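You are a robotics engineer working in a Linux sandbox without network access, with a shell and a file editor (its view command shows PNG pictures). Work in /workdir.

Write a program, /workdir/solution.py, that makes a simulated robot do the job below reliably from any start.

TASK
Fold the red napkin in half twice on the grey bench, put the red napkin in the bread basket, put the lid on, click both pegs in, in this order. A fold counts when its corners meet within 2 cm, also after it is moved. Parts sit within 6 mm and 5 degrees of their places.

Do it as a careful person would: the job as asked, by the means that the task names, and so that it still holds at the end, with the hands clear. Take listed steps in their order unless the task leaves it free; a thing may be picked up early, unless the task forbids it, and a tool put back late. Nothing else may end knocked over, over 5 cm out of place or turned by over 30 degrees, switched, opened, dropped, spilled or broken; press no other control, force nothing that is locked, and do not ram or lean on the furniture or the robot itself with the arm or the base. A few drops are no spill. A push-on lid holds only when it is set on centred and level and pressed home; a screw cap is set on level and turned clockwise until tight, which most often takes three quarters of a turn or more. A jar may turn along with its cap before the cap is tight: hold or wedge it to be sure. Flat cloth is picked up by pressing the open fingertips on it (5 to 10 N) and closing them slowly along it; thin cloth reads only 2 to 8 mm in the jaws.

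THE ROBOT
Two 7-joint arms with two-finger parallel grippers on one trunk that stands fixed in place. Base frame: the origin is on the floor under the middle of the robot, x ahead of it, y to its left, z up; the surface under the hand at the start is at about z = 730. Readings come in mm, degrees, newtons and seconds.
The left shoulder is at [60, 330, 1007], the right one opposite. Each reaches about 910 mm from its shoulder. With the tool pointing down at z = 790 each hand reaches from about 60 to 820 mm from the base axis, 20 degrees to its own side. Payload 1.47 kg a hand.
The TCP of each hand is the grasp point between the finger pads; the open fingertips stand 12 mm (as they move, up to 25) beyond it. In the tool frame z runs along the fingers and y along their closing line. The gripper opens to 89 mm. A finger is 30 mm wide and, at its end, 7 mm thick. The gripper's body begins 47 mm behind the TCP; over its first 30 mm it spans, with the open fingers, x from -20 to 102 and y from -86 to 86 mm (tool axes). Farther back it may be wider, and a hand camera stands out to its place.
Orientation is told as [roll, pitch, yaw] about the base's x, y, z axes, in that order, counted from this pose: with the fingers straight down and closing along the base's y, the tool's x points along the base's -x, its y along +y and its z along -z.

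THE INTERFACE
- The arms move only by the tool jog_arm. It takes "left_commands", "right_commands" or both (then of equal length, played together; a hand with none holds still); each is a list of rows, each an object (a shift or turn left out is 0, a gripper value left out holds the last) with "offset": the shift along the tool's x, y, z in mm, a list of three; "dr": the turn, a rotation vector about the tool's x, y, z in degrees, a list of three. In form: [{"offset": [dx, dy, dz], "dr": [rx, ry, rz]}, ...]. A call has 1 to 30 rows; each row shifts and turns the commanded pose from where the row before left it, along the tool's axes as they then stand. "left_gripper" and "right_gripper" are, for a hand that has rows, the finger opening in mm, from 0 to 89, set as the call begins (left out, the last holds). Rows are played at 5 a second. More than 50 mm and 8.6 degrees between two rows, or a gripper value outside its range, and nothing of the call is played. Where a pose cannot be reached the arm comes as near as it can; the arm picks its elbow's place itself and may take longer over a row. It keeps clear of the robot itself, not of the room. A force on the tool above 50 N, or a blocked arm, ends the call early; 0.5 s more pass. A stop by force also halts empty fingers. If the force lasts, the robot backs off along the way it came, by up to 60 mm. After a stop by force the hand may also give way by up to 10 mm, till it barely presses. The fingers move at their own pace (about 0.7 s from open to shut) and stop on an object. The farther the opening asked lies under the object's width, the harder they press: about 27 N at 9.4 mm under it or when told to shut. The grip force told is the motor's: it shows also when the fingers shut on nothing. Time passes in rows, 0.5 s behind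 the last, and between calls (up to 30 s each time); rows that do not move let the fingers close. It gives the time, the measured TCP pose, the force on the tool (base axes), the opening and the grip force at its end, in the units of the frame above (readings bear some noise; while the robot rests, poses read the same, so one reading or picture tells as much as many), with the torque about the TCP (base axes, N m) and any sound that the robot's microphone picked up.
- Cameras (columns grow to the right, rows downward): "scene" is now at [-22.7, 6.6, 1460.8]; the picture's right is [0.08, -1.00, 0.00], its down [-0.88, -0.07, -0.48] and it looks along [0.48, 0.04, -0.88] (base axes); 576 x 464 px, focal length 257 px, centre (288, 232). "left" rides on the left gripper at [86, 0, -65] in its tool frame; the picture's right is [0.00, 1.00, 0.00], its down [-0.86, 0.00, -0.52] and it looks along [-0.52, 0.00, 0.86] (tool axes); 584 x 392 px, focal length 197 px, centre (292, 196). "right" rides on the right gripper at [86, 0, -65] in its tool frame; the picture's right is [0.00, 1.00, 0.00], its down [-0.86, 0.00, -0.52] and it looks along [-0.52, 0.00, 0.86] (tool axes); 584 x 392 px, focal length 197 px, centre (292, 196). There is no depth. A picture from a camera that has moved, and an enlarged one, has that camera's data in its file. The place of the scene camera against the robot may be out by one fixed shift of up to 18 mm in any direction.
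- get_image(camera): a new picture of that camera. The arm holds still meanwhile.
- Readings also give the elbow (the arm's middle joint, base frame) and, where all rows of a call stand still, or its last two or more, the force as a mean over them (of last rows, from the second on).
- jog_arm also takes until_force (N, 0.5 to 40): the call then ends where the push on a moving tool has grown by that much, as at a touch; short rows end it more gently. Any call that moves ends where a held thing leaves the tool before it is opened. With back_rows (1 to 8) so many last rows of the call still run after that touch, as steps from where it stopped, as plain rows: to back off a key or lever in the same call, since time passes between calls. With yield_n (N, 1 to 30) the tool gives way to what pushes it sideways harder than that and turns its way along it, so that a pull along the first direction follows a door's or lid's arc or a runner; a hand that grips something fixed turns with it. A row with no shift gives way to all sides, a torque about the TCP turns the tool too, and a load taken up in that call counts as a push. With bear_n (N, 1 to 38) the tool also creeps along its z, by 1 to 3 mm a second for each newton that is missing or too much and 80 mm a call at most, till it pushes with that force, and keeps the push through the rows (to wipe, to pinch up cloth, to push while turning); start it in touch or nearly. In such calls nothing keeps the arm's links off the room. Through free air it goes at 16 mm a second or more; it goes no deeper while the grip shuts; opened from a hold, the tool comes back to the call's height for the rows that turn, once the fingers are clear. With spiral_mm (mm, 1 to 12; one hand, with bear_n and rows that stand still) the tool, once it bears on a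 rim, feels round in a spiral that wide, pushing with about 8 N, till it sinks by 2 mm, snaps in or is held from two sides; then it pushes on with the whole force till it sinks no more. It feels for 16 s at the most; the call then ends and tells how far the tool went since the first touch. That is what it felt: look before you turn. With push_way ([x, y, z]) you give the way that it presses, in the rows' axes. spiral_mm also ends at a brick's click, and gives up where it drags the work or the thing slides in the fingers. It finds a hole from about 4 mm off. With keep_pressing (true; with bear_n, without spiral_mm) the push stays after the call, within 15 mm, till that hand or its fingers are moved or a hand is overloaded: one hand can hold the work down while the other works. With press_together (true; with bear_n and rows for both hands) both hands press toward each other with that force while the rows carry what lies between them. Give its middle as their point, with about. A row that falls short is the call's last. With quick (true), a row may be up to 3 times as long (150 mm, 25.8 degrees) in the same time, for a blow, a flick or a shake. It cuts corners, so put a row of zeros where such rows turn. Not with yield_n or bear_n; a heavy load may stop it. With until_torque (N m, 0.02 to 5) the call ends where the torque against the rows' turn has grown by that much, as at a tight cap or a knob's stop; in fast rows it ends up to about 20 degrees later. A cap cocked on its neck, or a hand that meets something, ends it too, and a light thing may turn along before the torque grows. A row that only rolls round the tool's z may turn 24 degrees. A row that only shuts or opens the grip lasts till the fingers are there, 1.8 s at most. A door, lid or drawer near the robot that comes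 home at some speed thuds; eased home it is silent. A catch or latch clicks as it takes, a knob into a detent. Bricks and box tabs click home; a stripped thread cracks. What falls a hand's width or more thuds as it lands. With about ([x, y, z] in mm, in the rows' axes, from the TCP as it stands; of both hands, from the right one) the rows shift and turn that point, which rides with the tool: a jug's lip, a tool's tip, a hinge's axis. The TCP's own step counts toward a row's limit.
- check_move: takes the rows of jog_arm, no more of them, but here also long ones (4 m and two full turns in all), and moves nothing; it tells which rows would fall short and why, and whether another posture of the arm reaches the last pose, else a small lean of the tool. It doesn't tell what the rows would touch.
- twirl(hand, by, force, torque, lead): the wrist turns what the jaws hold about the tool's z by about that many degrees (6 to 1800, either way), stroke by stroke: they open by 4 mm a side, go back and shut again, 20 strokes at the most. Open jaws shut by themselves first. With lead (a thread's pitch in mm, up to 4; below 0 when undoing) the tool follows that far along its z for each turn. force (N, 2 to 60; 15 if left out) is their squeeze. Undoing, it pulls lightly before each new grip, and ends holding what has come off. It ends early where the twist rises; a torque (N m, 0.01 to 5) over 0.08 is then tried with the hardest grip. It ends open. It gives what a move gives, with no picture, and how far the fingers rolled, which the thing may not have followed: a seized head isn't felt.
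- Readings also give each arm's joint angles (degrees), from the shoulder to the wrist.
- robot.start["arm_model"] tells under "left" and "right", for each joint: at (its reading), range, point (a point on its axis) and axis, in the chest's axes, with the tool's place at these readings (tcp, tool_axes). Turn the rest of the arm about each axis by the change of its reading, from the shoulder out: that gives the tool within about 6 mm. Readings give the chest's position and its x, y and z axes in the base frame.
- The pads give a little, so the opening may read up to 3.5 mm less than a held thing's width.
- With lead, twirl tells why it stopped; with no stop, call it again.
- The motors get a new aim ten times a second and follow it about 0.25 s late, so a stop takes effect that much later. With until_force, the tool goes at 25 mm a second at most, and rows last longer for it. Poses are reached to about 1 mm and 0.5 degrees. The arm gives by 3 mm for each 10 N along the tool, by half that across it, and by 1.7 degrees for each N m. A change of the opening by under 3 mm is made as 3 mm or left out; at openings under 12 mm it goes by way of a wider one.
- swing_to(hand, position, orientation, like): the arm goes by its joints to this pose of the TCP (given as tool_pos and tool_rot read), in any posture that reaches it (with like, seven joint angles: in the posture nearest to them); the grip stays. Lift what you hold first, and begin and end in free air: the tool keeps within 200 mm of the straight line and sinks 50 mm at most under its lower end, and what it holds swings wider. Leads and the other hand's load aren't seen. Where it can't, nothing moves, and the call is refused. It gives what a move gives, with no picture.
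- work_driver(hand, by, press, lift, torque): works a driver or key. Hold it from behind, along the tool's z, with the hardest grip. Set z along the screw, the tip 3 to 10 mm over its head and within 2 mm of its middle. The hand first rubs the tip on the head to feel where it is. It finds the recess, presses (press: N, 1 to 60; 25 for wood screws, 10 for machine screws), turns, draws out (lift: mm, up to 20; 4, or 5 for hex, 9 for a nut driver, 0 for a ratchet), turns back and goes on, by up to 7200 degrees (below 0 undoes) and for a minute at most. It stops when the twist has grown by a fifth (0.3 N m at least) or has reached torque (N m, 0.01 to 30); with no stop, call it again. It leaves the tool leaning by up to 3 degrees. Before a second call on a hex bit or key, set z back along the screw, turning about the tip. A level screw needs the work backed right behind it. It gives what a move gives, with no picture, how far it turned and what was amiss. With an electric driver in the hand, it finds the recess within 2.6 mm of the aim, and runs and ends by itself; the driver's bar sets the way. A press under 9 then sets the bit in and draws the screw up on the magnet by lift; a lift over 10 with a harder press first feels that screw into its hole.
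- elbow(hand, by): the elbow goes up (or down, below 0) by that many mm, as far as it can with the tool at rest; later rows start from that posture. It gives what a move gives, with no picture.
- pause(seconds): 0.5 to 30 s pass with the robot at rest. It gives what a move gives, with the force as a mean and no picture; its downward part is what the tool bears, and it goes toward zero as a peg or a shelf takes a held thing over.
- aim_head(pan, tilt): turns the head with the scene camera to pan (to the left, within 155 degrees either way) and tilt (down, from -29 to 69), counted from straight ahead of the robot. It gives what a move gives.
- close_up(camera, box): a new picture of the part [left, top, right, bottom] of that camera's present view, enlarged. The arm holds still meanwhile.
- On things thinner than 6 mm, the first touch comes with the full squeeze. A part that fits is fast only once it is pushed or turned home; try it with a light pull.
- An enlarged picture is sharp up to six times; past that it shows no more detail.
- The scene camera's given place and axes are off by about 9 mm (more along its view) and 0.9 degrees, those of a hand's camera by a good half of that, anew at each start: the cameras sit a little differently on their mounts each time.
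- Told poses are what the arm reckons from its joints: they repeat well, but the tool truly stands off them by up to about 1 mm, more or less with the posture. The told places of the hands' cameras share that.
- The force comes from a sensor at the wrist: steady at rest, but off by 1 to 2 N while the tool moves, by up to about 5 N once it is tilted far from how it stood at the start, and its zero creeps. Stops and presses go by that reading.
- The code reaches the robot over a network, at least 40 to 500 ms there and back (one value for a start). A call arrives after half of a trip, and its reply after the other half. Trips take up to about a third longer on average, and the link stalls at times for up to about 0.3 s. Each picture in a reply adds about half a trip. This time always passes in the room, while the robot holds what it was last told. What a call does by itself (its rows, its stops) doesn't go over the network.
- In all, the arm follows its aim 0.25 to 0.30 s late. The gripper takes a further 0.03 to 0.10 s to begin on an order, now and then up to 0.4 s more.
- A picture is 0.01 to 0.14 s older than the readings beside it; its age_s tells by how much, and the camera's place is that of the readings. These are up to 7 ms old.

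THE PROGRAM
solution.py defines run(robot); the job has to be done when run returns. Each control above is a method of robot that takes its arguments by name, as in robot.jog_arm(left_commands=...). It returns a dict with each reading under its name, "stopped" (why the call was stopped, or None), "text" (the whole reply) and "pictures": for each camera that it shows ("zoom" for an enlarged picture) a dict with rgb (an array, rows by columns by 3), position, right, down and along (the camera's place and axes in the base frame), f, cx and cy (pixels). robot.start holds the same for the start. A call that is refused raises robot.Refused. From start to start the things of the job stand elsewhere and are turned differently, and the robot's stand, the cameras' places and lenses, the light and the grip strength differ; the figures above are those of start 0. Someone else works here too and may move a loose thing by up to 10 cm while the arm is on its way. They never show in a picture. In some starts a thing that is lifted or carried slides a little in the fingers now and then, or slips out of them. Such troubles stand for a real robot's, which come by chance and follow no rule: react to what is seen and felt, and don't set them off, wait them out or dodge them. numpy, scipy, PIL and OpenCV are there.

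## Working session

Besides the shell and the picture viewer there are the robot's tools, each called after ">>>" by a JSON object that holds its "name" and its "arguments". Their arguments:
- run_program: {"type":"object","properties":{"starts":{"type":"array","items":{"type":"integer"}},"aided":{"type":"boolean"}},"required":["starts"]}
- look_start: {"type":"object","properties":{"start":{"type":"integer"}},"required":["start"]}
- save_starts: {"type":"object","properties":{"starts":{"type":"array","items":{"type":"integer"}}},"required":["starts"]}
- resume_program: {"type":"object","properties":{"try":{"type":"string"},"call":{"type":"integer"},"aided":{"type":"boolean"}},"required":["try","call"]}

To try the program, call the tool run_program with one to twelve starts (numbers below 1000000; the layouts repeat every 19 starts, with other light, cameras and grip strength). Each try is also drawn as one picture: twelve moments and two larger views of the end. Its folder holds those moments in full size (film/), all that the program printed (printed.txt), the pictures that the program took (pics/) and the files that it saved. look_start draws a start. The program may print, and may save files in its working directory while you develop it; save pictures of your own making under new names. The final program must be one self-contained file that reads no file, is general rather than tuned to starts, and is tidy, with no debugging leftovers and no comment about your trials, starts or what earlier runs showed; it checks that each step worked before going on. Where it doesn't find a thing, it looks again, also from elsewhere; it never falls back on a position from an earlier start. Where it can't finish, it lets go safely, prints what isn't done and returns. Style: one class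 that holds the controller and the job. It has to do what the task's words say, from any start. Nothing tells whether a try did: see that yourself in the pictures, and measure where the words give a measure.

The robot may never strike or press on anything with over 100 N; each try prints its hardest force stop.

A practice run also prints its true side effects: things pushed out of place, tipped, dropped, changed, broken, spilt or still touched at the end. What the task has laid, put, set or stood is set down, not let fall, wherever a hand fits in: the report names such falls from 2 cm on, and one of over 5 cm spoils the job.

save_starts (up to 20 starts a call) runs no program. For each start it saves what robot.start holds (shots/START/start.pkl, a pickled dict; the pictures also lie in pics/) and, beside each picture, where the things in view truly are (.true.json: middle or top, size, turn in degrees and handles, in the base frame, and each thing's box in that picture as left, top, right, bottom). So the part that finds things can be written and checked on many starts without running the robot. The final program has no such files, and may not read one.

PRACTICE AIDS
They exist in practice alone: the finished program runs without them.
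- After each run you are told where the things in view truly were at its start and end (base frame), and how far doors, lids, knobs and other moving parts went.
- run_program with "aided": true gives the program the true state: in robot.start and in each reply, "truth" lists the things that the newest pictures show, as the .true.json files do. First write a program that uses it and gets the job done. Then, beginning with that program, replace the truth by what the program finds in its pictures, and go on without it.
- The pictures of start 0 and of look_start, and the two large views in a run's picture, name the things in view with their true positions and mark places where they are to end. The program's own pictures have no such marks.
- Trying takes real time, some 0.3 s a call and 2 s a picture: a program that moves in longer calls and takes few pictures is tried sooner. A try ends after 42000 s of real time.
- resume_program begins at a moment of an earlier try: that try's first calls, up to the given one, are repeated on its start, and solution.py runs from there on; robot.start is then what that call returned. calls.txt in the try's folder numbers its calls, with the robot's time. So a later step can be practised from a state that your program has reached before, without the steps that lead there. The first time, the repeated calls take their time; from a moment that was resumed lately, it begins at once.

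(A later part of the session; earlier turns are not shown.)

```bash
cd /workdir; cat src/f_cloth.py
```

```text
    # ------------------------------------------------------------ room for the napkin

    def plan_zone(self):
        """Choose where the napkin is spread, between the basket and the lid, and the way in which it enters the basket."""
        xy, near = self.bench_grid(4.).xy.reshape(-1, 2), self.wall - BENCH_DEPTH
        right = xy[weave_distance(xy, self.basket) < 0, 1].max()
        left = xy[weave_distance(xy, self.lid) < 0, 1].min()
        x, y = max(near + 185, 370 + near / 2), max(right + 195, min(0, left - 230))
        if self.rack and self.rack.centre[1] - 46 < y + 195:
            y = max(self.rack.centre[1] - 241, (right + self.rack.centre[1] - 46) / 2)
        self.zone = at((x, y))
        entries = [heading(self.basket.yaw + turn) for turn in (0, 90, 180, 270)]
        approach = lambda entry: np.array([self.basket.centre - u * entry + v * across(entry)
                                           for u in range(190, 370, 15) for v in range(-90, 91, 15)])
        self.entry = min(entries, key=lambda entry: norm(approach(entry).mean(0) - self.zone) + self.off_bench(approach(entry)))
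        self.lane = np.vstack([xy[(abs(xy[:, 1] - y) < 205) & (xy[:, 0] < x + 270)][::7], approach(self.entry)[:, :2]])

    def off_bench(self, points):
        """By how much points come too near to the bench's edge or to the wall."""
        return max(0, self.wall - BENCH_DEPTH + 15 - points[:, 0].min(), points[:, 0].max() - self.wall + 15)

    def view_napkin(self):
        """Map the napkin from above, wherever it lies."""
        centre = at(self.heap.mean(0)) if len(self.heap) else self.zone
        for _ in range(3):
            hand = hand_for(centre)
            other = HANDS[hand == 'left']
            self.travel({hand: self.viewpoint(hand, centre, 480), other: self.rest_pose(other)}, settle=2)
            view, grid = self.picture(hand, centre, 245), make_grid(centre, (290, 250), 1.2)
            napkin = map_napkin(view, grid)
            if napkin and napkin.whole:
                self.heap = grid.xy[napkin.mask][::40]
                self.note_pegs(view, grid)
                return napkin
            points = find_napkin(self.picture(hand), self.bench_grid())
            if not len(points):
                break
            centre = at((points.min(0) + points.max(0)) / 2)
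        raise RuntimeError('the napkin is not seen')

    def clear_zone(self, napkin):
        """Move one thing that is in the napkin's way, if there is any. Gives whether there was."""
        if weave_distance(self.lane, self.lid).min() < 0:
            spot = self.free_spot(['left'], 168, lambda xy: np.linalg.norm(xy - self.lid.centre[:2], axis=1), [self.lid], 135, 170)
            if spot is not None:
                self.measure_lid('left')
                self.carry_lid('left', spot)
                return True
        room = lambda peg, points: np.linalg.norm(points - peg.centre[:2], axis=1).min()
        pegs = [peg for peg in self.pegs if room(peg, self.lane) < 35 or room(peg, self.heap) < 50]
        if not pegs:
            return False
        peg = max(pegs, key=lambda peg: room(peg, self.heap))
        if room(peg, self.heap) < 32:
            self.uncover(napkin, peg)
            return True
        hand = 'left' if norm((peg.centre - SHOULDER['left'])[:2]) < 690 or peg.centre[1] > 0 else 'right'
        peg = self.examine(hand, peg)
        if not peg.whole:
            self.lay_peg(hand, peg)
            return True
        spot = self.free_spot([hand], 48, lambda xy: np.linalg.norm(xy - peg.centre[:2], axis=1), [peg], 80, 150)
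        if spot is None:
            raise RuntimeError('there is no room for a peg')
        self.move_peg(hand, peg, spot)
        return True

    def uncover(self, napkin, peg):
        """Lift the napkin off a peg that it touches."""
        away = unit(napkin.centre - at(peg.centre))
        inner = self.heap[np.linalg.norm(self.heap - peg.centre[:2], axis=1) > 55]
        place = at(inner[np.argmin(np.linalg.norm(inner - (peg.centre + 45 * away)[:2], axis=1))])
        hand = 'left' if place[1] > -20 else 'right'
        pose = min((self.cloth_pose(hand, place, bearing(away) + turn) for turn in (0, 180)), key=lambda pose: self.strain(hand, pose, 50))
        self.make_room(hand, place)
        self.pinch({hand: pose}, 50, 8)
        pull = 95 * away
        pull[0] = max(pull[0], min(0, self.wall - BENCH_DEPTH + 150 - place[0]))
        self.go({hand: [shifted(pose, UP * height + share * pull) for height, share in ((60, .25), (60, .9), (25, 1))]}, step=25.)
        self.let_go(hand, 60, 90.)

    # ------------------------------------------------------------ holding cloth

    def cloth_pose(self, hand, place, yaw, leans=(), uneven=1.):
        """A pose with both fingertips about level that leans at least as far as each of leans says."""
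        pose = self.aim(hand, place, yaw, 50, uneven)
        lean = pose.lean
        for least in leans:
            lean = lean + max(0, norm(least) - lean @ unit(least)) * unit(least)
        return make_pose(place, pose.yaw, lean)

    def press(self, poses, opening, force):
        """Set the fingertips on the napkin and bear on it."""
        low = {hand: skimming(pose, opening, 2) for hand, pose in poses.items()}
        self.travel({hand: shifted(pose, UP * 22) for hand, pose in low.items()}, grip=opening, height=95.)
        self.move(low, step=6., until_force=force)
        for _ in range(5):
            self.hold(poses, 2, bear_n=force)
            if all(self.force(hand)[2] > force / 2 for hand in poses):
                break

    def pinch(self, poses, opening, force):
        """Press the open fingertips on the napkin and close them along it."""
        self.press(poses, opening, force)
        if self.hold(poses, 1, grip=0, bear_n=force, limit=True):
            self.hold(poses, 1, grip=0, bear_n=force)
        self.taken.update(poses)
        self.move({hand: shifted(self.pose(hand), UP * 12) for hand in poses})
        if not all(.6 < self.opening(hand) < 17 for hand in poses):
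            raise RuntimeError('the napkin was not caught')

    def pair_poses(self, centre, height, gap, askew, turn=0., pitch=0., uneven=40.):
        """Both hands side by side about centre, facing along turn, the fingers pitched that way.

        They close across the line between them, cameras outside, but for the turn that askew gives for each.
        """
        ways = {hand: -SIDE[hand] * heading(turn + 90) for hand in HANDS}
        return {hand: self.cloth_pose(hand, at(centre - way * gap / 2, height), bearing(way) + askew[hand],
                                      [lean_apart(gap) * way, pitch * heading(turn)], uneven) for hand, way in ways.items()}

    def both(self, stations, **options):
        """Take both hands through pairs of poses."""
        self.go({hand: [station[hand] for station in stations] for hand in HANDS}, within=25., **options)

    # ------------------------------------------------------------ spreading the napkin

    def pair_grips(self, holds, inset):
        """Ways for both hands to take two holds, so far inside the edge, with their costs."""
        margins = [hold.margin and max(hold.margin, 10 + inset) for hold in holds]
        places = [hold.place if hold.inward is None else hold.place + margin * hold.way + inset * hold.inward
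                  for hold, margin in zip(holds, margins)]
        line = places[0] - places[1]
        turn, gap = wrap(bearing(line) - 90), norm(line)
        if abs(turn) > 105 or min(place[0] for place in places) < self.wall - BENCH_DEPTH + 15:
            return
        for flipped in [()] + [('left',), ('right',)] * (gap > 225) + [HANDS] * (gap > 262):
            cost, poses, turned = .2 * max(0, abs(turn) - 55) + 3 * len(flipped), {}, {}
            for hand, hold, place in zip(HANDS, holds, places):
                turned[hand] = -SIDE[hand] * 180 * (hand in flipped)
                square, middle = 180 + SIDE[hand] * 90 + turn, bearing(outward(hand, place)) + 180
                bent, most = wrap(bearing(hold.way) - square), np.clip(gap - 110, 15, 65)
                yaw = np.clip(square + np.clip(bent, -most, most) + turned[hand], middle - 160, middle + 160)
                poses[hand] = self.cloth_pose(hand, place, yaw, [lean_apart(gap) * heading(yaw - turned[hand])])
                cost += .5 * abs(square + bent + turned[hand] - yaw) + self.strain(hand, shifted(poses[hand], UP * 3), 50)
                cost += 3 * max(0, abs(square - turn + turned[hand] - 180 + SIDE[hand] * 30) - 160)
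            left, right = (hull(poses[hand], 50) @ unit(line) for hand in HANDS)
            cost += 5 * max(0, 10 - left.min() + right.max())
            spare = sum(margin or 17 for margin in margins)
            yield cost, SimpleNamespace(poses=poses, askew=turned, reach=NAPKIN - 4 - spare, edge=holds[0].inward is not None)

    def choose_holds(self, napkin, inset, side):
        """The best grip to lift the napkin with, if any, and the way along x to lay it with the same face down.

        Holds toward side are preferred, and an edge that led the last time is passed over. Chance helps after many passes.
        """
        choices, pairs = [], [(merit + .5 * ((a.place + b.place) / 2 - napkin.centre) @ side, (a, b)) for merit, (a, b) in find_holds(napkin)]
        for merit, holds in sorted(pairs, key=lambda pair: -pair[0])[:25]:
            merit += 20 * (self.passes > 4) * self.chance.random()
            for a, b in (holds, holds[::-1]):
                way = 1 if (napkin.centre - a.place) @ across(a.place - b.place) > 0 else -1
                again = way == self.way and unit(a.place - b.place)[1] > .8
                choices += [(merit - cost - 25 * again, grip, way) for cost, grip in self.pair_grips((a, b), inset)]
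        return max(choices, key=lambda choice: choice[0])[1:] if choices else (None, 0)

    def spread(self, napkin, side=(0, 0, 0), top_only=False, flip=False):
        """Lift the napkin with both hands, draw it taut and lay it out with a long drag.

        A pinch astride the edge takes all layers there; one that is set inside it takes only the top layer.
        """
        inset = 24 if top_only else 10
        grip, way = self.choose_holds(napkin, inset, side)
        self.passes += 1
        if grip is None:
            return self.fetch_napkin(napkin)
        gap = norm(grip.poses['left'].tip - grip.poses['right'].tip)
        pair = lambda x, height, gap: self.pair_poses(vec(x, self.zone[1], 0), height, gap, grip.askew)
        length, far = NAPKIN - 10 + 35 * (gap < 230), min(790, self.wall - 110)
        near = self.wall - BENCH_DEPTH + (20 + inset if grip.edge and gap > 250 else 150)
        way = 1 if far - near < NAPKIN - 30 else -way if flip else way
        end = max(self.zone[0] + (190 if grip.edge else 150) * way, near)
        start, top = np.clip(end - way * (length + 70), 270, far), length + 20
        self.pinch(grip.poses, 50, 8)
        lifted = pair(start, top, gap)
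        stations = [{hand: self.hover(hand, self.pose(hand), 50, 0) for hand in HANDS}]
        for share in (.25, .5, .75):
            poses = {hand: between(stations[0][hand], lifted[hand], share) for hand in HANDS}
            apart = poses['left'].tip - poses['right'].tip
            poses = {hand: shifted(pose, SIDE[hand] * (gap * unit(apart) - apart) / 2) for hand, pose in poses.items()}
            back = max((self.hover(hand, pose, 0, 0).tip - pose.tip for hand, pose in poses.items()), key=norm)
            stations.append({hand: self.hover(hand, shifted(pose, back), 0, 0) for hand, pose in poses.items()})
        self.heap, self.way = self.zone[None, :2], way
        self.both(stations + [lifted], step=35.)
        if gap < grip.reach - 8 and all(self.opening(hand) > .6 for hand in HANDS):
            self.move(pair(start, top, grip.reach + 6), step=10., until_force=3.5)
            gap = min(norm(self.pose('left').tip - self.pose('right').tip) - 3, grip.reach)
        else:
            self.hold(HANDS, 4)
        path = (start + way * 50, top - 35), (start + way * (top - 60), 45), (end, 14)
        self.both([pair(x, height, gap) for x, height in path], step=35.)
        self.hold(HANDS, 1, grip=60)
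        self.both([pair(end + way * 10, 70, gap)])
        self.last = 'spread'

    def smooth(self, napkin, way):
        """Press on one edge of the napkin and draw it that way along x, which rolls out what lies folded under it."""
        inner = napkin.grid.xy[morph(napkin.mask, cv2.MORPH_ERODE, 14 / napkin.grid.step)]
        ends = {hand: inner[np.argmax(inner @ vec(way, SIDE[hand] * .5))] for hand in HANDS}
        line = ends['left'] - ends['right']
        places = {hand: inner[np.argmin(np.linalg.norm(inner - ends[hand] + SIDE[hand] * .12 * line - vec(5 * way, 0), axis=1))] for hand in HANDS}
        line, middle = at(places['left']) - at(places['right']), at(places['left'] + places['right']) * vec(.5, .5, 1)
        goal = middle + vec(100 * way, np.clip(self.zone[1] - napkin.centre[1], -20, 20), 0)
        goal[0] = np.clip(goal[0], max(self.wall - BENCH_DEPTH + 20, 290), min(self.wall - 100, 830))
        pair = lambda middle, line: self.pair_poses(middle, 0, norm(line), dict.fromkeys(HANDS, 0), bearing(line) - 90)
        first, last = pair(middle, line), pair(goal, norm(line) * unit(line * vec(.4, 1, 0)))
        if line[1] < 130 or abs(line[0]) > 90 or any(self.strain(hand, poses[hand], 0) > 30 for poses in (first, last) for hand in HANDS):
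            return
        self.press(first, 0, 4)
        self.move({hand: shifted(self.pose(hand), last[hand].tip - first[hand].tip) for hand in HANDS}, step=12., bear_n=4)
        self.go({hand: self.hover(hand, self.pose(hand), 50, 0) for hand in HANDS}, within=25.)
        self.heap = self.zone[None, :2]

    def curl(self, napkin, out):
        """How far the spread napkin's corner that points along out is curled up and in, judged from aslant and from above."""
        tip, looks = farthest(napkin, out), []
        hand = hand_for(tip - 105 * out)
        yaw = min((bearing(out) + 90, bearing(out) - 90), key=lambda yaw: wrist_yaw(hand, tip - 105 * out, yaw)[1])
        for over, pitch in ((tip - 210 * out, 20.), (tip - 20 * out, 10.)):
            self.make_room(hand, over + vec(0, -SIDE[hand] * 100, 0))
            self.travel({hand: self.viewpoint(hand, over, 190, yaw, pitch)}, settle=2)
            looks.append(map_napkin(self.picture(hand, tip - 25 * out, 95), make_grid(tip - 40 * out, 110, 1.2)))
        if not all(looks):
            raise RuntimeError("the napkin's corner is not seen")
        slanted, upright = ((tip - look.seen_from) @ out / (look.seen_from[2] - BENCH_Z) for look in looks)
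        height = (farthest(looks[0], out) - farthest(looks[1], out)) @ out / (slanted - upright)
        lack = max(0, corner_lack(looks[1], out) + height * upright - 2)
        return float(np.hypot(2 + height, lack) + max(0, lack - 2 - height))

    def plough(self, corner, out):
        """Hold the napkin down with one hand, and with the other, leant like a wedge, turn out a corner that lies folded back."""
        hand, other = HANDS if out[1] > 0 else HANDS[::-1]
        square = 180 + SIDE[hand] * 90
        yaw = square + wrap(bearing(out) + 90 - square, 180)
        first, last = (skimming(self.cloth_pose(hand, corner + along * out, yaw, [35 * out]), 0, 4) for along in (-70, 8))
        anchor = skimming(self.cloth_pose(other, corner - 330 * out, square + 180, [15 * out]), 0, 4)
        self.travel({hand: shifted(first, UP * 20), other: shifted(anchor, UP * 20)}, grip=0, height=90.)
        self.go({hand: first, other: anchor}, step=8.)
        self.hold([other], 4, bear_n=20, keep_pressing=True)
        self.move({hand: last}, step=7.)
        self.go({hand: self.hover(hand, self.pose(hand), 50, 0) for hand in HANDS}, within=25.)
        self.last = 'plough'

    # ------------------------------------------------------------ folding

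    def crowding(self, points):
        """How badly cloth at these points would meet things or leave the bench (0: not at all)."""
        return 4 * max(15 - self.clearance(points).min(), self.off_bench(points))

    def lay_fold(self, poses, wanted, turn, askew, pitch):
        """Lift the napkin by the ridge that both hands hold, and lay both halves down together.

        The fold leads, against the way turn, and the napkin's middle ends near the place wanted.
        """
        def laid(goal, along, height, share=1.):
            return self.pair_poses(goal - along * heading(turn), height, gap, askew, turn, pitch * share)

        def cost(goal):
            stations = laid(goal, -140, 170, .4), laid(goal, -5, 45), laid(goal, end, low), laid(goal, 95, low, .7)
            return (.1 * norm(goal - wanted) + self.crowding(goal + swept)
                    + sum(self.strain(hand, pose, wide) for poses in stations for hand, pose in poses.items()))

        left, right = (at(poses[hand].tip) for hand in HANDS)
        gap, centre, first = norm(left - right), (left + right) / 2, wrap(bearing(left - right) - 90)
        wide, hang, end = 44 - pitch / 3.5, (NAPKIN - RIDGE) / 2, 88 - RIDGE / 2
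        low = max(10, 7 + max(BENCH_Z - hull(pose, wide)[:, 2].min() for pose in laid(wanted, end, 0).values()))
        swept = np.array([u * heading(turn) + v * (gap / 2 + 25) * heading(turn + 90)
                          for u in range(-90, 140, 20) for v in np.linspace(-1, 1, 15)])
        goal = min((wanted + vec(x, y, 0) for x in range(-100, 61, 20) for y in range(-60, 61, 20)), key=cost)
        start = goal + 140 * heading(turn)
        stations = [self.pair_poses(centre + share * (start - centre), hang + 34, gap, askew, first + share * (turn - first))
                    for share in (0, .33, .67, 1)]
        self.heap = goal[None, :2]
        self.both([{hand: shifted(pose, UP * 100) for hand, pose in poses.items()}] + stations, step=25., settle=4)
        self.hanging()
        path = (-135, hang + 14, .4), (-85, hang - 16, .7), (end - 70, 45), (end - 25, max(30, low)), (end, low)
        self.both([laid(goal, *step) for step in path], step=25.)
        self.hold(HANDS, 1, grip=wide)
        self.both([laid(goal, 95, low, .7), laid(goal, 105, 80, .3)], step=20.)

    def hanging(self):
        if min(self.opening(hand) for hand in HANDS) < .6:
            raise RuntimeError('the napkin slipped out')

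    def ridge_poses(self, left, right, askew):
        """Both hands closing across the line through two places on the bench."""
        return self.pair_poses((left + right) / 2, 0, norm(left - right), askew, wrap(bearing(left - right) - 90), uneven=0.)

    def fold_once(self, middles):
        """Pinch up the middle line of the spread napkin and fold it there."""
        askew = {'left': -180, 'right': 0}
        ahead = across(middles['left'].way)
        poses = self.ridge_poses(*(middles[hand].place + 20 * middles[hand].way + 1.5 * ahead for hand in HANDS), askew)
        self.pinch(poses, RIDGE, 8)
        self.lay_fold(poses, self.zone + vec(10, 0, 0), FIRST_FOLD, askew, 0)

    def unpinch(self, height):
        """Set down the ridge that the right hand holds so high, and spread it again."""
        self.move({'right': shifted(self.pose('right'), -UP * height)}, step=4., until_force=6)
        self.hold(['right'], 2, bear_n=10)
        self.hold(['right'], 4, grip=RIDGE, bear_n=10)

    def pinch_fold(self, pose, way):
        """Pinch both layers of the halved napkin where they are joined; a pinch that takes only one is spread again."""
        for outward_by in (0, 2, -3):
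            self.pinch({'right': shifted(pose, -outward_by * way)}, RIDGE, 12)
            if self.opening('right') > 2.6:
                return
            self.unpinch(12)
        raise RuntimeError('only one layer of the napkin was caught')

    def fold_again(self, napkin):
        """Fold the halved napkin across its middle.

        A pinch takes both layers only where they are joined. So the right hand pinches the fold and draws it
        aside, which raises a ridge in both layers, and the left hand follows astride its open end and closes on it.
        """
        centre, way, _ = bounding_box(napkin, FIRST_FOLD)
        u, v = (napkin.outline - centre[:2]) @ way[:2], (napkin.outline - centre[:2]) @ across(way)[:2]
        fold, rim = (np.median(u[(abs(v) < 40) & (side * u > 0)]) for side in (-1, 1))
        askew = dict.fromkeys(HANDS, 0)
        poses = self.ridge_poses(centre + (rim - 25) * way, centre + (fold + 17) * way, askew)
        self.make_room('right', poses['right'].tip)
        self.pinch_fold(poses['right'], way)
        raised = {'left': skimming(poses['left'], 0, 10),
                  'right': make_pose(poses['right'].tip + UP * 15, poses['right'].yaw, poses['right'].lean - 8 * way)}
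        self.travel({'left': shifted(raised['left'], UP * 30)}, grip=RIDGE, height=90.)
        self.go({hand: [pose, shifted(pose, -DRAW * way)] for hand, pose in raised.items()}, step=10., settle=1)
        self.hold(['left'], 1, grip=0)
        poses = {hand: shifted(pose, -DRAW * way) for hand, pose in poses.items()}
        if not 2. < self.opening('left') < 8:
            self.let_go('left', RIDGE)
            self.unpinch(15)
            raise RuntimeError('the ridge in the napkin was missed')
        self.taken.update(poses)
        self.lay_fold(poses, self.zone + vec(85, 0, 0), 0, askew, 40)

    # ------------------------------------------------------------ into the basket, and out of it

    def scoop(self, pose, out):
        """Push the napkin's edge in till all layers arch up, and close on that arch at pose.

        Meanwhile the inner finger stands still on the napkin, and the hand tilts so that the outer one is on the bench.
        """
        def tilted(width):
            tilt = np.degrees(np.arcsin(STACK / (width + 7)))
            return make_pose(pose.tip + (width - ARCH) / 2 * out, pose.yaw, pose.lean - tilt * out)

        self.press({'right': tilted(SCOOP + 6)}, SCOOP + 6, 12)
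        for width in (ARCH + 14, ARCH):
            goal = tilted(width)
            goal.tip[2] = self.pose('right').tip[2]
            self.move({'right': goal}, 10., width, settle=1, bear_n=12)
        self.move({'right': skimming(pose, ARCH, 5.7)}, settle=1)
        self.hold(['right'], 1, grip=0)
        self.taken['right'] = pose
        self.move({'right': shifted(self.pose('right'), UP * 12)}, settle=1)
        if not 3.5 < self.opening('right') < 9.5:
            self.unpinch(14)
            raise RuntimeError('not all layers of the napkin were caught')

    def put_napkin(self, napkin):
        """Take the twice folded napkin by its closed edge, and draw it over a side of the basket into it."""
        centre, way, sizes = bounding_box(napkin, 0)
        out, arm, basket = -across(way), sizes[1] / 2 - SCOOP + ARCH / 2, self.basket.centre
        self.entry = entry = heading(bearing(self.entry) + wrap(self.basket.yaw - bearing(self.entry), 90))
        place, turn = centre + arm * out, wrap(bearing(entry) - bearing(out))
        yaw = min((bearing(out) + 90, bearing(out) - 90),
                  key=lambda yaw: max(wrist_yaw('right', place, yaw)[1], wrist_yaw('right', basket, yaw + turn)[1]))
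        pick, ready = self.cloth_pose('right', place, yaw, uneven=0.), basket - (200 + arm) * entry
        path = [(at(centre + share * (ready - centre) + arm * heading(bearing(out) + share * turn), 20), share * turn, 0)
                for share in np.linspace(0, 1, 7)]
        path += [(at(basket + along * entry, height), turn, lean) for along, height, lean in
                 ((-185, 85, 0), (-110, 95, 0), (-40, 75, 0), (25, 50, 5), (68, 25, 10), (56, 10, 10))]
        stations = [make_pose(tip, pick.yaw + turned, self.cloth_pose('right', tip, yaw + turned, [lean * entry], 40.).lean)
                    for tip, turned, lean in path]
        self.make_room('right', place)
        self.scoop(pick, out)
        self.heap = basket[None, :2]
        self.go({'right': stations}, step=22.)
        self.let_go('right', 40, 90.)

    def stowed_miss(self):
        """About how far the corners of the napkin in the basket lie from each other."""
        centre = at(self.basket.centre, 10)
        napkin = map_napkin(self.look('right', centre, 170, 400), make_grid(centre, 190, 1.2), 10.)
        inside = napkin and box_distance(napkin.outline, centre, self.basket.yaw, (BASKET_INNER, BASKET_INNER)).max() < 8
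        return fold_miss(napkin, across(self.entry), 2) if inside else np.inf

    def fetch_napkin(self, napkin):
        """Bring a napkin that lies in or on the basket back to the bench."""
        inner = napkin.grid.xy[morph(napkin.mask, cv2.MORPH_ERODE, 12 / napkin.grid.step)][::7]
        depth = box_distance(inner, self.basket.centre, self.basket.yaw, (BASKET_INNER, BASKET_INNER))
        place = at(inner[np.argmax(np.minimum(abs(depth + 10), 70) - 20 * (depth > 0) + .02 * inner[:, 1])])
        inside = weave_distance(place, self.basket) < 0
        poses = [self.cloth_pose('right', at(place, 4 * inside), self.basket.yaw + turn) for turn in (0, 90, 180, 270)]
        pose = min(poses, key=lambda pose: self.strain('right', shifted(pose, UP * 3), 50, [self.basket] * int(inside))
                   + .1 * wrist_yaw('right', place, pose.yaw)[1])
        self.make_room('right', self.zone + vec(0, 60, 0))
        self.pinch({'right': pose}, 50, 8)
        self.taken['right'] = self.cloth_pose('right', self.zone, pose.yaw)
        stations = [self.hover('right', pose, 150, 0), self.aim('right', at(self.zone + vec(100, -40, 0), 330), pose.yaw),
                    self.aim('right', at(self.zone + vec(60, 0, 0), 200), pose.yaw), self.aim('right', at(self.zone - vec(70, 0, 0), 18), pose.yaw)]
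        self.heap = self.zone[None, :2]
        self.go({'right': stations}, step=30., within=25.)
        self.let_go('right', 60, 90.)
```

```bash
cd /workdir; cat src/g_job.py src/c_cloth.py
```

```text
    # ------------------------------------------------------------ the job

    def advance_napkin(self):
        """Look at the napkin and do what it needs next. Gives whether it lies folded in the basket."""
        self.ease_arms()
        napkin, folds, self.folds = self.view_napkin(), self.folds, 0
        limit = min(17 + self.redone, 21)
        if weave_distance(self.heap, self.basket).min() < -12:
            self.stowed = folds >= 2 and self.stowed_miss() < limit + 2
            if not self.stowed:
                self.redone += 1
                self.fetch_napkin(napkin)
        elif not folds:
            self.prepare_napkin(napkin)
        elif fold_miss(napkin, heading(FIRST_FOLD * (folds == 1)), min(folds, 2)) > limit:
            self.redone += 1
            self.spread(napkin, heading(FIRST_FOLD if folds == 1 else 45), top_only=True)
        elif folds == 1:
            self.folds = 1
            self.fold_again(napkin)
            self.folds = 2
        else:
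            self.folds = 2
            self.locate('right', self.basket)
            self.put_napkin(napkin)
        return self.stowed

    def prepare_napkin(self, napkin):
        """Take one step toward a napkin that lies flat on a clear bench, and fold it once when it does."""
        if self.clear_zone(napkin):
            return
        middles, ear, area = find_middle_line(napkin), find_dog_ear(napkin), napkin.area / NAPKIN ** 2
        last, self.last = self.last, None
        if middles:
            top = unit(middles['left'].way + across(middles['left'].way))
            curled = next((out for out, most in ((top, 9), (-top, 11)) if self.curl(napkin, out) > most + 1.5 * self.flips), None)
            if curled is None:
                self.fold_once(middles)
                self.folds, self.passes, self.area, self.way = 1, 0, .5, None
            else:
                self.flips += 1
                self.spread(napkin, -curled, flip=True)
        elif last == 'spread' and area > .6:
            self.smooth(napkin, -self.way)
        elif ear and last == 'plough':
            self.spread(napkin, -ear[1], flip=True)
        elif ear:
            self.plough(*ear)
        else:
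            before, self.area = self.area, area
            self.spread(napkin, top_only=area < min(.7, before + .06))

    def put_lid(self):
        """Bring the lid onto the basket, by way of a place that both hands reach. Gives whether it is seated."""
        self.heap = self.lane = np.zeros((0, 2))
        self.ease_arms()
        if self.lid.level > TAB_TOP:
            self.measure_lid('right')
            self.basket.centre, self.basket.yaw = self.lid.centre, self.lid.yaw
            self.seats = [at(hole, BLOCK_TOP) for hole in self.lid.holes]
            return True
        if norm((self.lid.centre - SHOULDER['right'])[:2]) > 690:
            self.measure_lid('left')
            self.carry_lid('left', self.lid_spot(), self.basket.yaw)
        else:
            if not self.locate('right', self.basket):
                raise RuntimeError("the basket's holes are not seen")
            self.measure_lid('right')
            self.carry_lid('right', self.basket.centre, self.basket.yaw, BLOCK_TOP)
        return False

    def click_peg(self, index):
        """Stand a peg in a hole, unless one stands there, and click it home."""
        self.ease_arms()
        if not (self.mishaps and not self.holding('right') and self.peg_stands(index)):
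            self.stand_peg(index)
        proud = self.press_peg(index)
        if not (self.snapped and proud < 4 or self.pull_peg(index) and proud < 2):
            raise RuntimeError('the peg does not click in')
        self.snapped = False
        return True

    def put_back(self, hands):
        """Set down what these hands hold, where they took it, and open them."""
        homes = {hand: self.taken[hand] for hand in hands if hand in self.taken and self.opening(hand) > .6}
        self.taken = {hand: pose for hand, pose in self.taken.items() if hand not in hands}
        if homes:
            self.travel({hand: shifted(pose, UP * 24) for hand, pose in homes.items()}, height=130.)
            self.move({hand: shifted(pose, UP * 1) for hand, pose in homes.items()}, step=5., until_force=4)
        self.hold(hands, 1, grip={hand: min(max(self.opening(hand) + 18, 40), 89) for hand in hands})
        self.go({hand: self.hover(hand, self.pose(hand), 60, 60) for hand in hands}, step=25., within=40.)

    def recover(self):
        """Empty the hands, but for a peg that is ready for its hole, and map the bench anew."""
        self.peg_ready = self.peg_ready and self.holding('right')
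        if self.mount:
            self.put_back(HANDS[:1] if self.peg_ready else HANDS)
            self.rest(*HANDS)
            self.ease_arms()
        else:
            self.calibrate()
            for hand in HANDS:
                self.straighten(hand)
        self.survey((0, -50, 40)[self.mishaps % 3])
        if not self.stowed:
            self.plan_zone()
        self.lost = False

    def work(self, step, rounds):
        """Repeat a step till it says that its part is done, and recover from what goes wrong. Gives whether it is."""
        self.mishaps = 0
        for _ in range(rounds):
            try:
                if self.lost:
                    self.recover()
                if step():
                    return True
            except (RuntimeError, self.robot.Refused) as trouble:
                print('Trying again:', trouble)
                self.lost, self.mishaps = True, self.mishaps + 1
        return False

    def run(self):
        parts = [('fold the napkin twice and put it in the basket', self.advance_napkin, 90), ('put the lid on', self.put_lid, 14),
                 ('click the first peg in', lambda: self.click_peg(0), 8), ('click the second peg in', lambda: self.click_peg(1), 8)]
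        while parts and self.work(*parts[0][1:]):
            parts.pop(0)
        try:
            if parts:
                self.put_back(HANDS)
            self.rest(*HANDS)
        except (RuntimeError, self.robot.Refused) as trouble:
            print('The hands are not drawn back:', trouble)
        print('Not done: ' + '; '.join(part[0] for part in parts) if parts else 'The job is done.')


def run(robot):
    Job(robot).run()


# ---------------------------------------------------------------- reading the napkin

def map_napkin(view, grid, height=2.):
    """The napkin as a picture shows it, or None: mask, outline (anticlockwise), and redness (1: a red check)."""
    image, seen = top_view(view, grid, height)
    look = colours(image, seen)
    peg = morph(morph(look.peg, cv2.MORPH_OPEN, 6 / grid.step), cv2.MORPH_DILATE, 3 / grid.step)
    red = morph(morph(look.napkin & ~peg, cv2.MORPH_CLOSE, 6 / grid.step), cv2.MORPH_OPEN, 3 / grid.step)
    parts = blobs(red)
    if not parts or parts[0].sum() * grid.step ** 2 < 60 ** 2:
        return None
    redness = look.redness / np.percentile(look.redness[parts[0]], 80)
    mask = parts[0] | (morph(parts[0], cv2.MORPH_DILATE, 6 / grid.step) & (redness > .17) & (look.hue < .42) & ~peg)
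    mask = ndimage.binary_fill_holes(morph(mask, cv2.MORPH_CLOSE, 5 / grid.step))
    border = max(cv2.findContours(mask.astype(np.uint8), cv2.RETR_EXTERNAL, cv2.CHAIN_APPROX_NONE)[0], key=len)
    line = ndimage.gaussian_filter1d(grid.origin + border[:, 0, ::-1] * grid.step, 2, axis=0, mode='wrap')
    line = line if cv2.contourArea(line.astype(np.float32), True) > 0 else line[::-1]
    way = np.r_[0, np.cumsum(np.linalg.norm(np.diff(line, axis=0), axis=1))]
    outline = np.column_stack([np.interp(np.arange(0, way[-1]), way, line[:, k]) for k in (0, 1)])
    return SimpleNamespace(grid=grid, mask=mask, redness=redness, outline=outline, area=mask.sum() * grid.step ** 2,
                           image=image, seen_from=view.place, centre=at(grid.xy[mask].mean(0)), whole=seen[morph(mask, cv2.MORPH_DILATE, 3)].all()
                           and not (mask[[0, -1]].any() or mask[:, [0, -1]].any()))


def bends(outline, span):
    """By how many degrees an outline turns at each point, judged over span to either side (above 0: outward)."""
    before, after = outline - np.roll(outline, span, 0), np.roll(outline, -span, 0) - outline
    return wrap(np.degrees(np.arctan2(after[:, 1], after[:, 0]) - np.arctan2(before[:, 1], before[:, 0])))


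def match_check(napkin, origin, way, side, offsets, turns, pattern):
    """Where a piece of the check pattern fits best near origin, its u along way and its v to that side.

    Gives the fit (1 at best), the origin and the way.
    """
    uv, wanted = pattern
    ways = np.array([heading(bearing(way) + turn)[:2] for turn in turns])
    frames = np.stack([ways, side * ways[:, ::-1] * (-1, 1)], 1)
    shifts = np.array([(u, v) for u in offsets[0] for v in offsets[1]])
    values = sample(napkin.grid, napkin.redness, origin[:2] + (shifts[:, None] + uv) @ frames[:, None])
    values -= values.mean(-1, keepdims=True)
    fit = values @ unit(wanted - wanted.mean()) / (np.linalg.norm(values, axis=-1) + 1e-6)
    turn, shift = np.unravel_index(fit.argmax(), fit.shape)
    return float(fit.max()), at(origin[:2] + shifts[shift] @ frames[turn]), vec(*ways[turn], 0)


def check_pattern(u_range, v_range, corner):
    """Points around the first red check at the napkin's edge or corner, with their redness."""
    u, v = np.meshgrid(np.arange(*u_range, 1.), np.arange(*v_range, 1.), indexing='ij')
    redness = np.where((u % CHECK >= CHECK - STRIPE) | (v % CHECK >= CHECK - STRIPE), .3, 1.)
    redness[(v < 0) | (corner & (u < 0))] = .12
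    redness = ndimage.gaussian_filter(redness, 1.5, mode='nearest')
    return np.column_stack([u[::2, ::2].ravel(), v[::2, ::2].ravel()]) + .5, redness[::2, ::2].ravel()


def cream_sign(napkin, origin, way, inward):
    """Above 0 if a cream stripe runs along the edge outside the red check at origin."""
    line = origin + np.arange(5, 25, 2.)[:, None] * way
    band, bench, stripe = (vec(*(np.median(sample(napkin.grid, napkin.image[..., channel], line + depth * inward))
                                 for channel in range(3))) for depth in (-4, -12, 31))
    return float((band - bench) @ (stripe - bench) / max(norm(stripe - bench) ** 2, 1) - .42)


def find_corners(napkin):
    """The napkin's own corners that lie flat on the bare bench, best first.

    Each has its tip, the ways of its two edges and whether these are cream.
    """
    outline, pattern = napkin.outline, check_pattern((-5, 46), (-5, 46), True)
    bend = bends(outline, 24)
    corners = []
    for k in np.flatnonzero((bend == ndimage.maximum_filter1d(bend, 41, mode='wrap')) & (bend > 55) & (bend < 125)):
        tip = outline[k]
        middle = unit(outline[(k + 24) % len(outline)] - tip) + unit(outline[k - 24] - tip)
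        fit, origin, way = match_check(napkin, tip, heading(bearing(middle) - 45), 1, [np.arange(-6, 8, 1.5)] * 2,
                                       range(-15, 16, 3), pattern)
        ways = [way, across(way)]
        cream = [cream_sign(napkin, origin, ways[j], ways[1 - j]) > 0 for j in (0, 1)]
        tip = origin - STRIPE * (cream[0] * ways[1] + cream[1] * ways[0])
        corners.append(SimpleNamespace(fit=fit, tip=tip, origin=origin, ways=ways, cream=cream))
    return sorted(corners, key=lambda corner: -corner.fit)


def follow_edge(napkin, corner, j):
    """The checks along one edge of a corner, as far as that edge lies open.

    Each has its origin, a point on the edge, the ways along and inward, and how flat the napkin lies there (1 at best).
    """
    side, rim, inner = 1 - 2 * j, check_pattern((-14, 42), (-10, 22), False), check_pattern((-10, 38), (6, 66), False)
    origin, way, checks = corner.origin, corner.ways[j], []
    for _ in range(9):
        fit, origin, way = match_check(napkin, origin + CHECK * way, way, side, (np.arange(-9, 3.1, 1.5), np.arange(-9, 9.1, 1.5)),
                                       range(-30, 31, 5), rim)
        inward = side * across(way)
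        if fit < .6 or sample(napkin.grid, napkin.mask.astype(float), [origin + 14 * way - 12 * inward])[0] > .5:
            break
        flat = match_check(napkin, origin, way, side, [np.arange(-3, 3.1, 1.5)] * 2, range(-12, 13, 3), inner)[0]
        point = origin + 14 * way - STRIPE * corner.cream[j] * inward
        checks.append(SimpleNamespace(origin=origin, point=point, way=way, inward=inward, flat=flat))
    return checks


def make_hold(place, way, inward=None, margin=0.):
    """A place to lift by and the way from it along the held edge to the other hand.

    On a true edge it has the way inward, and at a corner the margin that the fingers keep from it.
    """
    return SimpleNamespace(place=at(place), way=unit(at(way) - at((0, 0))), inward=inward, margin=margin)


def find_holds(napkin):
    """Pairs of places to lift the napkin by, each with its merit.

    Best are the corners of a whole edge, then a corner and a far point of its edge, then any two ends of the heap.
    """
    def by_corner(corner, j):
        return make_hold(corner.tip, corner.ways[j], corner.ways[1 - j], LIMP_MARGIN if sum(corner.cream) == 1 else 20.)

    corners = [corner for corner in find_corners(napkin) if corner.fit > .76]
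    pairs = []
    for corner in corners:
        corner.edges = [follow_edge(napkin, corner, j) for j in (0, 1)]
        for j, checks in enumerate(corner.edges):
            for count, check in enumerate(checks, 1):
                merit = 12 + 7 * count - 2 * sum(other.flat < .45 for other in checks[:count]) + 110 * (min(check.flat, .65) - .5)
                far = make_hold(check.point, -check.way, check.inward)
                pairs.append((merit + 40 * (corner.fit - .8), [by_corner(corner, j), far]))
    for k, a in enumerate(corners):
        for b in corners[:k]:
            ends = [[(norm(one.edges[j][-1].point - other.tip) if len(one.edges[j]) > 7 else 99,
                      -one.ways[j] @ (other.tip - one.tip), j) for j in (0, 1)] for one, other in ((a, b), (b, a))]
            joined, length = min(min(ends[0])[0], min(ends[1])[0]) < 45, norm(a.tip - b.tip)
            if length < NAPKIN + 12 and (joined or (sum(a.cream) + sum(b.cream)) % 2):
                i, j = (min(end, key=lambda edge: (edge[0] > 45, edge[1]))[2] for end in ends)
                whole = joined and max(len(a.edges[i]), len(b.edges[j])) == 9 and length > NAPKIN - 20
                pairs.append((20 + 15 * joined + 60 * whole + 20 * (a.fit + b.fit), [by_corner(a, i), by_corner(b, j)]))
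    outline = napkin.outline
    bend = bends(outline, 30)
    ends = [outline[k] + 24 * across(unit(outline[(k + 30) % len(outline)] - outline[k - 30]))[:2]
            for k in np.flatnonzero((bend == ndimage.maximum_filter1d(bend, 51, mode='wrap')) & (bend > 15))]
    for k, a in enumerate(ends):
        pairs += [(min(norm(a - b), 300) / 12, [make_hold(a, b - a), make_hold(b, a - b)]) for b in ends[:k]]
    return [(merit, holds) for merit, holds in pairs if norm(holds[0].place - holds[1].place) > 105 + sum(hold.margin for hold in holds)]


def bounding_box(napkin, about):
    """The smallest rectangle around the napkin: its middle, the way of the side nearest to about, and the sizes along and across."""
    middle, sizes, turn = cv2.minAreaRect(napkin.outline.astype(np.float32))
    way = heading(about + wrap(turn - about, 90))
    return at(middle), way, sizes if abs(way @ heading(turn)) > .5 else sizes[::-1]


def find_middle_line(napkin):
    """If the napkin lies spread out: the middles of two opposite edges, as holds.

    The corners with one cream edge are limp. The line runs so that none of them ends at the bottom of the stack.
    """
    centre, ahead, _ = bounding_box(napkin, 0)
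    quarter = lambda corner: (np.sign((corner.tip - centre) @ ahead), np.sign((corner.tip - centre) @ across(ahead)))
    corners = {quarter(corner): corner for corner in find_corners(napkin)[::-1] if corner.fit > .74}
    if abs(bearing(ahead)) > 25 or len(corners) < 4 or napkin.area < .965 * NAPKIN ** 2 or any(
            abs(norm(a.tip - b.tip) - NAPKIN / 2 * norm(vec(*p) - q)) > 13 for p, a in corners.items() for q, b in corners.items()):
        return None
    edges = [(corner, j, follow_edge(napkin, corner, j)) for corner in corners.values() for j in (0, 1)]
    cream = sum((-(cream_sign(napkin, check.origin, check.way, check.inward) + .45) * check.inward
                 for _, _, checks in edges for check in checks), np.zeros(3))
    cream_end = sum(np.sign(cream @ way) * way for way in (ahead, across(ahead)))
    if (cream @ ahead) * (cream @ across(ahead)) < 0:
        ahead = across(ahead)
    pattern, middles = check_pattern((-48, 42), (-6, 46), False), {hand: [] for hand in HANDS}
    for corner, j, checks in edges:
        if abs(corner.ways[j] @ ahead) > .7 and len(checks) >= 5:
            _, origin, way = match_check(napkin, checks[4].origin, checks[4].way, 1 - 2 * j,
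                                         (np.arange(-3, 3.1, .5), np.arange(-3, 4.)), range(-4, 5), pattern)
            inward = (1 - 2 * j) * across(way)
            middle = origin - STRIPE * ((way @ cream_end < 0) * way + (inward @ cream_end < 0) * inward)
            middles[HANDS[int(inward @ across(ahead) > 0)]].append(middle)
    if any(not found or norm(found[0] - found[-1]) > 7 for found in middles.values()):
        return None
    middles = {hand: np.mean(found, 0) for hand, found in middles.items()}
    return {hand: make_hold(middles[hand], SIDE[hand] * (middles['right'] - middles['left'])) for hand in HANDS}


def farthest(napkin, way):
    """The point of the napkin's outline that lies farthest that way."""
    return at(napkin.outline[np.argmax(napkin.outline @ way[:2])])


def corner_lack(napkin, out):
    """How far a limp corner that points along out falls short of where its checks would have it."""
    tip = farthest(napkin, out)
    origin = match_check(napkin, tip, heading(bearing(out) + 135), 1, [np.arange(-22, 11, 1.)] * 2, range(-8, 9, 2),
                         check_pattern((18, 76), (18, 76), False))[1]
    return (origin - tip) @ out + STRIPE * np.sqrt(.5)


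def find_dog_ear(napkin):
    """If a corner of the spread napkin is folded back: the place where it belongs and the way out to it."""
    centre, ahead, sizes = bounding_box(napkin, 0)
    corners = [centre + (u * sizes[0] * ahead + v * sizes[1] * across(ahead)) / 2 for u in (-1, 1) for v in (-1, 1)]
    good = [corner.tip for corner in find_corners(napkin) if corner.fit > .74]
    ears = [corner for corner in corners if all(norm(corner - tip) > 25 for tip in good)]
    return (ears[0], unit(ears[0] - centre)) if ears and napkin.area > .95 * NAPKIN ** 2 else None


def fold_miss(napkin, open_way, folds):
    """About how far the corners of a napkin that is folded so many times lie from each other.

    Its open corners point along open_way: to either side of it after one fold, and to its left after two.
    Layers that are out of line widen the outline, and the checks tell where the top layer's corner lies in it.
    """
    centre, way, sizes = bounding_box(napkin, bearing(open_way))
    wanted = vec(NAPKIN / 2, NAPKIN / folds)
    if napkin.area < .9 * sizes[0] * sizes[1] or np.min(sizes - wanted) < -10:
        return np.inf
    pattern, misses = check_pattern((6, 74), (6, 74), False), [2 * norm(np.maximum(sizes - wanted - 4, 0))]
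    for side in (1, -1)[:3 - folds]:
        corner, out = centre + (sizes[0] * way + side * sizes[1] * across(way)) / 2, unit(way + side * across(way))
        fit, origin, _ = match_check(napkin, corner, -way, side, [np.arange(-3, 26, 1.5)] * 2, range(-9, 10, 3), pattern)
        misses += [norm(origin - corner) - 4 + 100 * max(0, .7 - fit), (corner - farthest(napkin, out)) @ out - 3]
    return max(misses)
```

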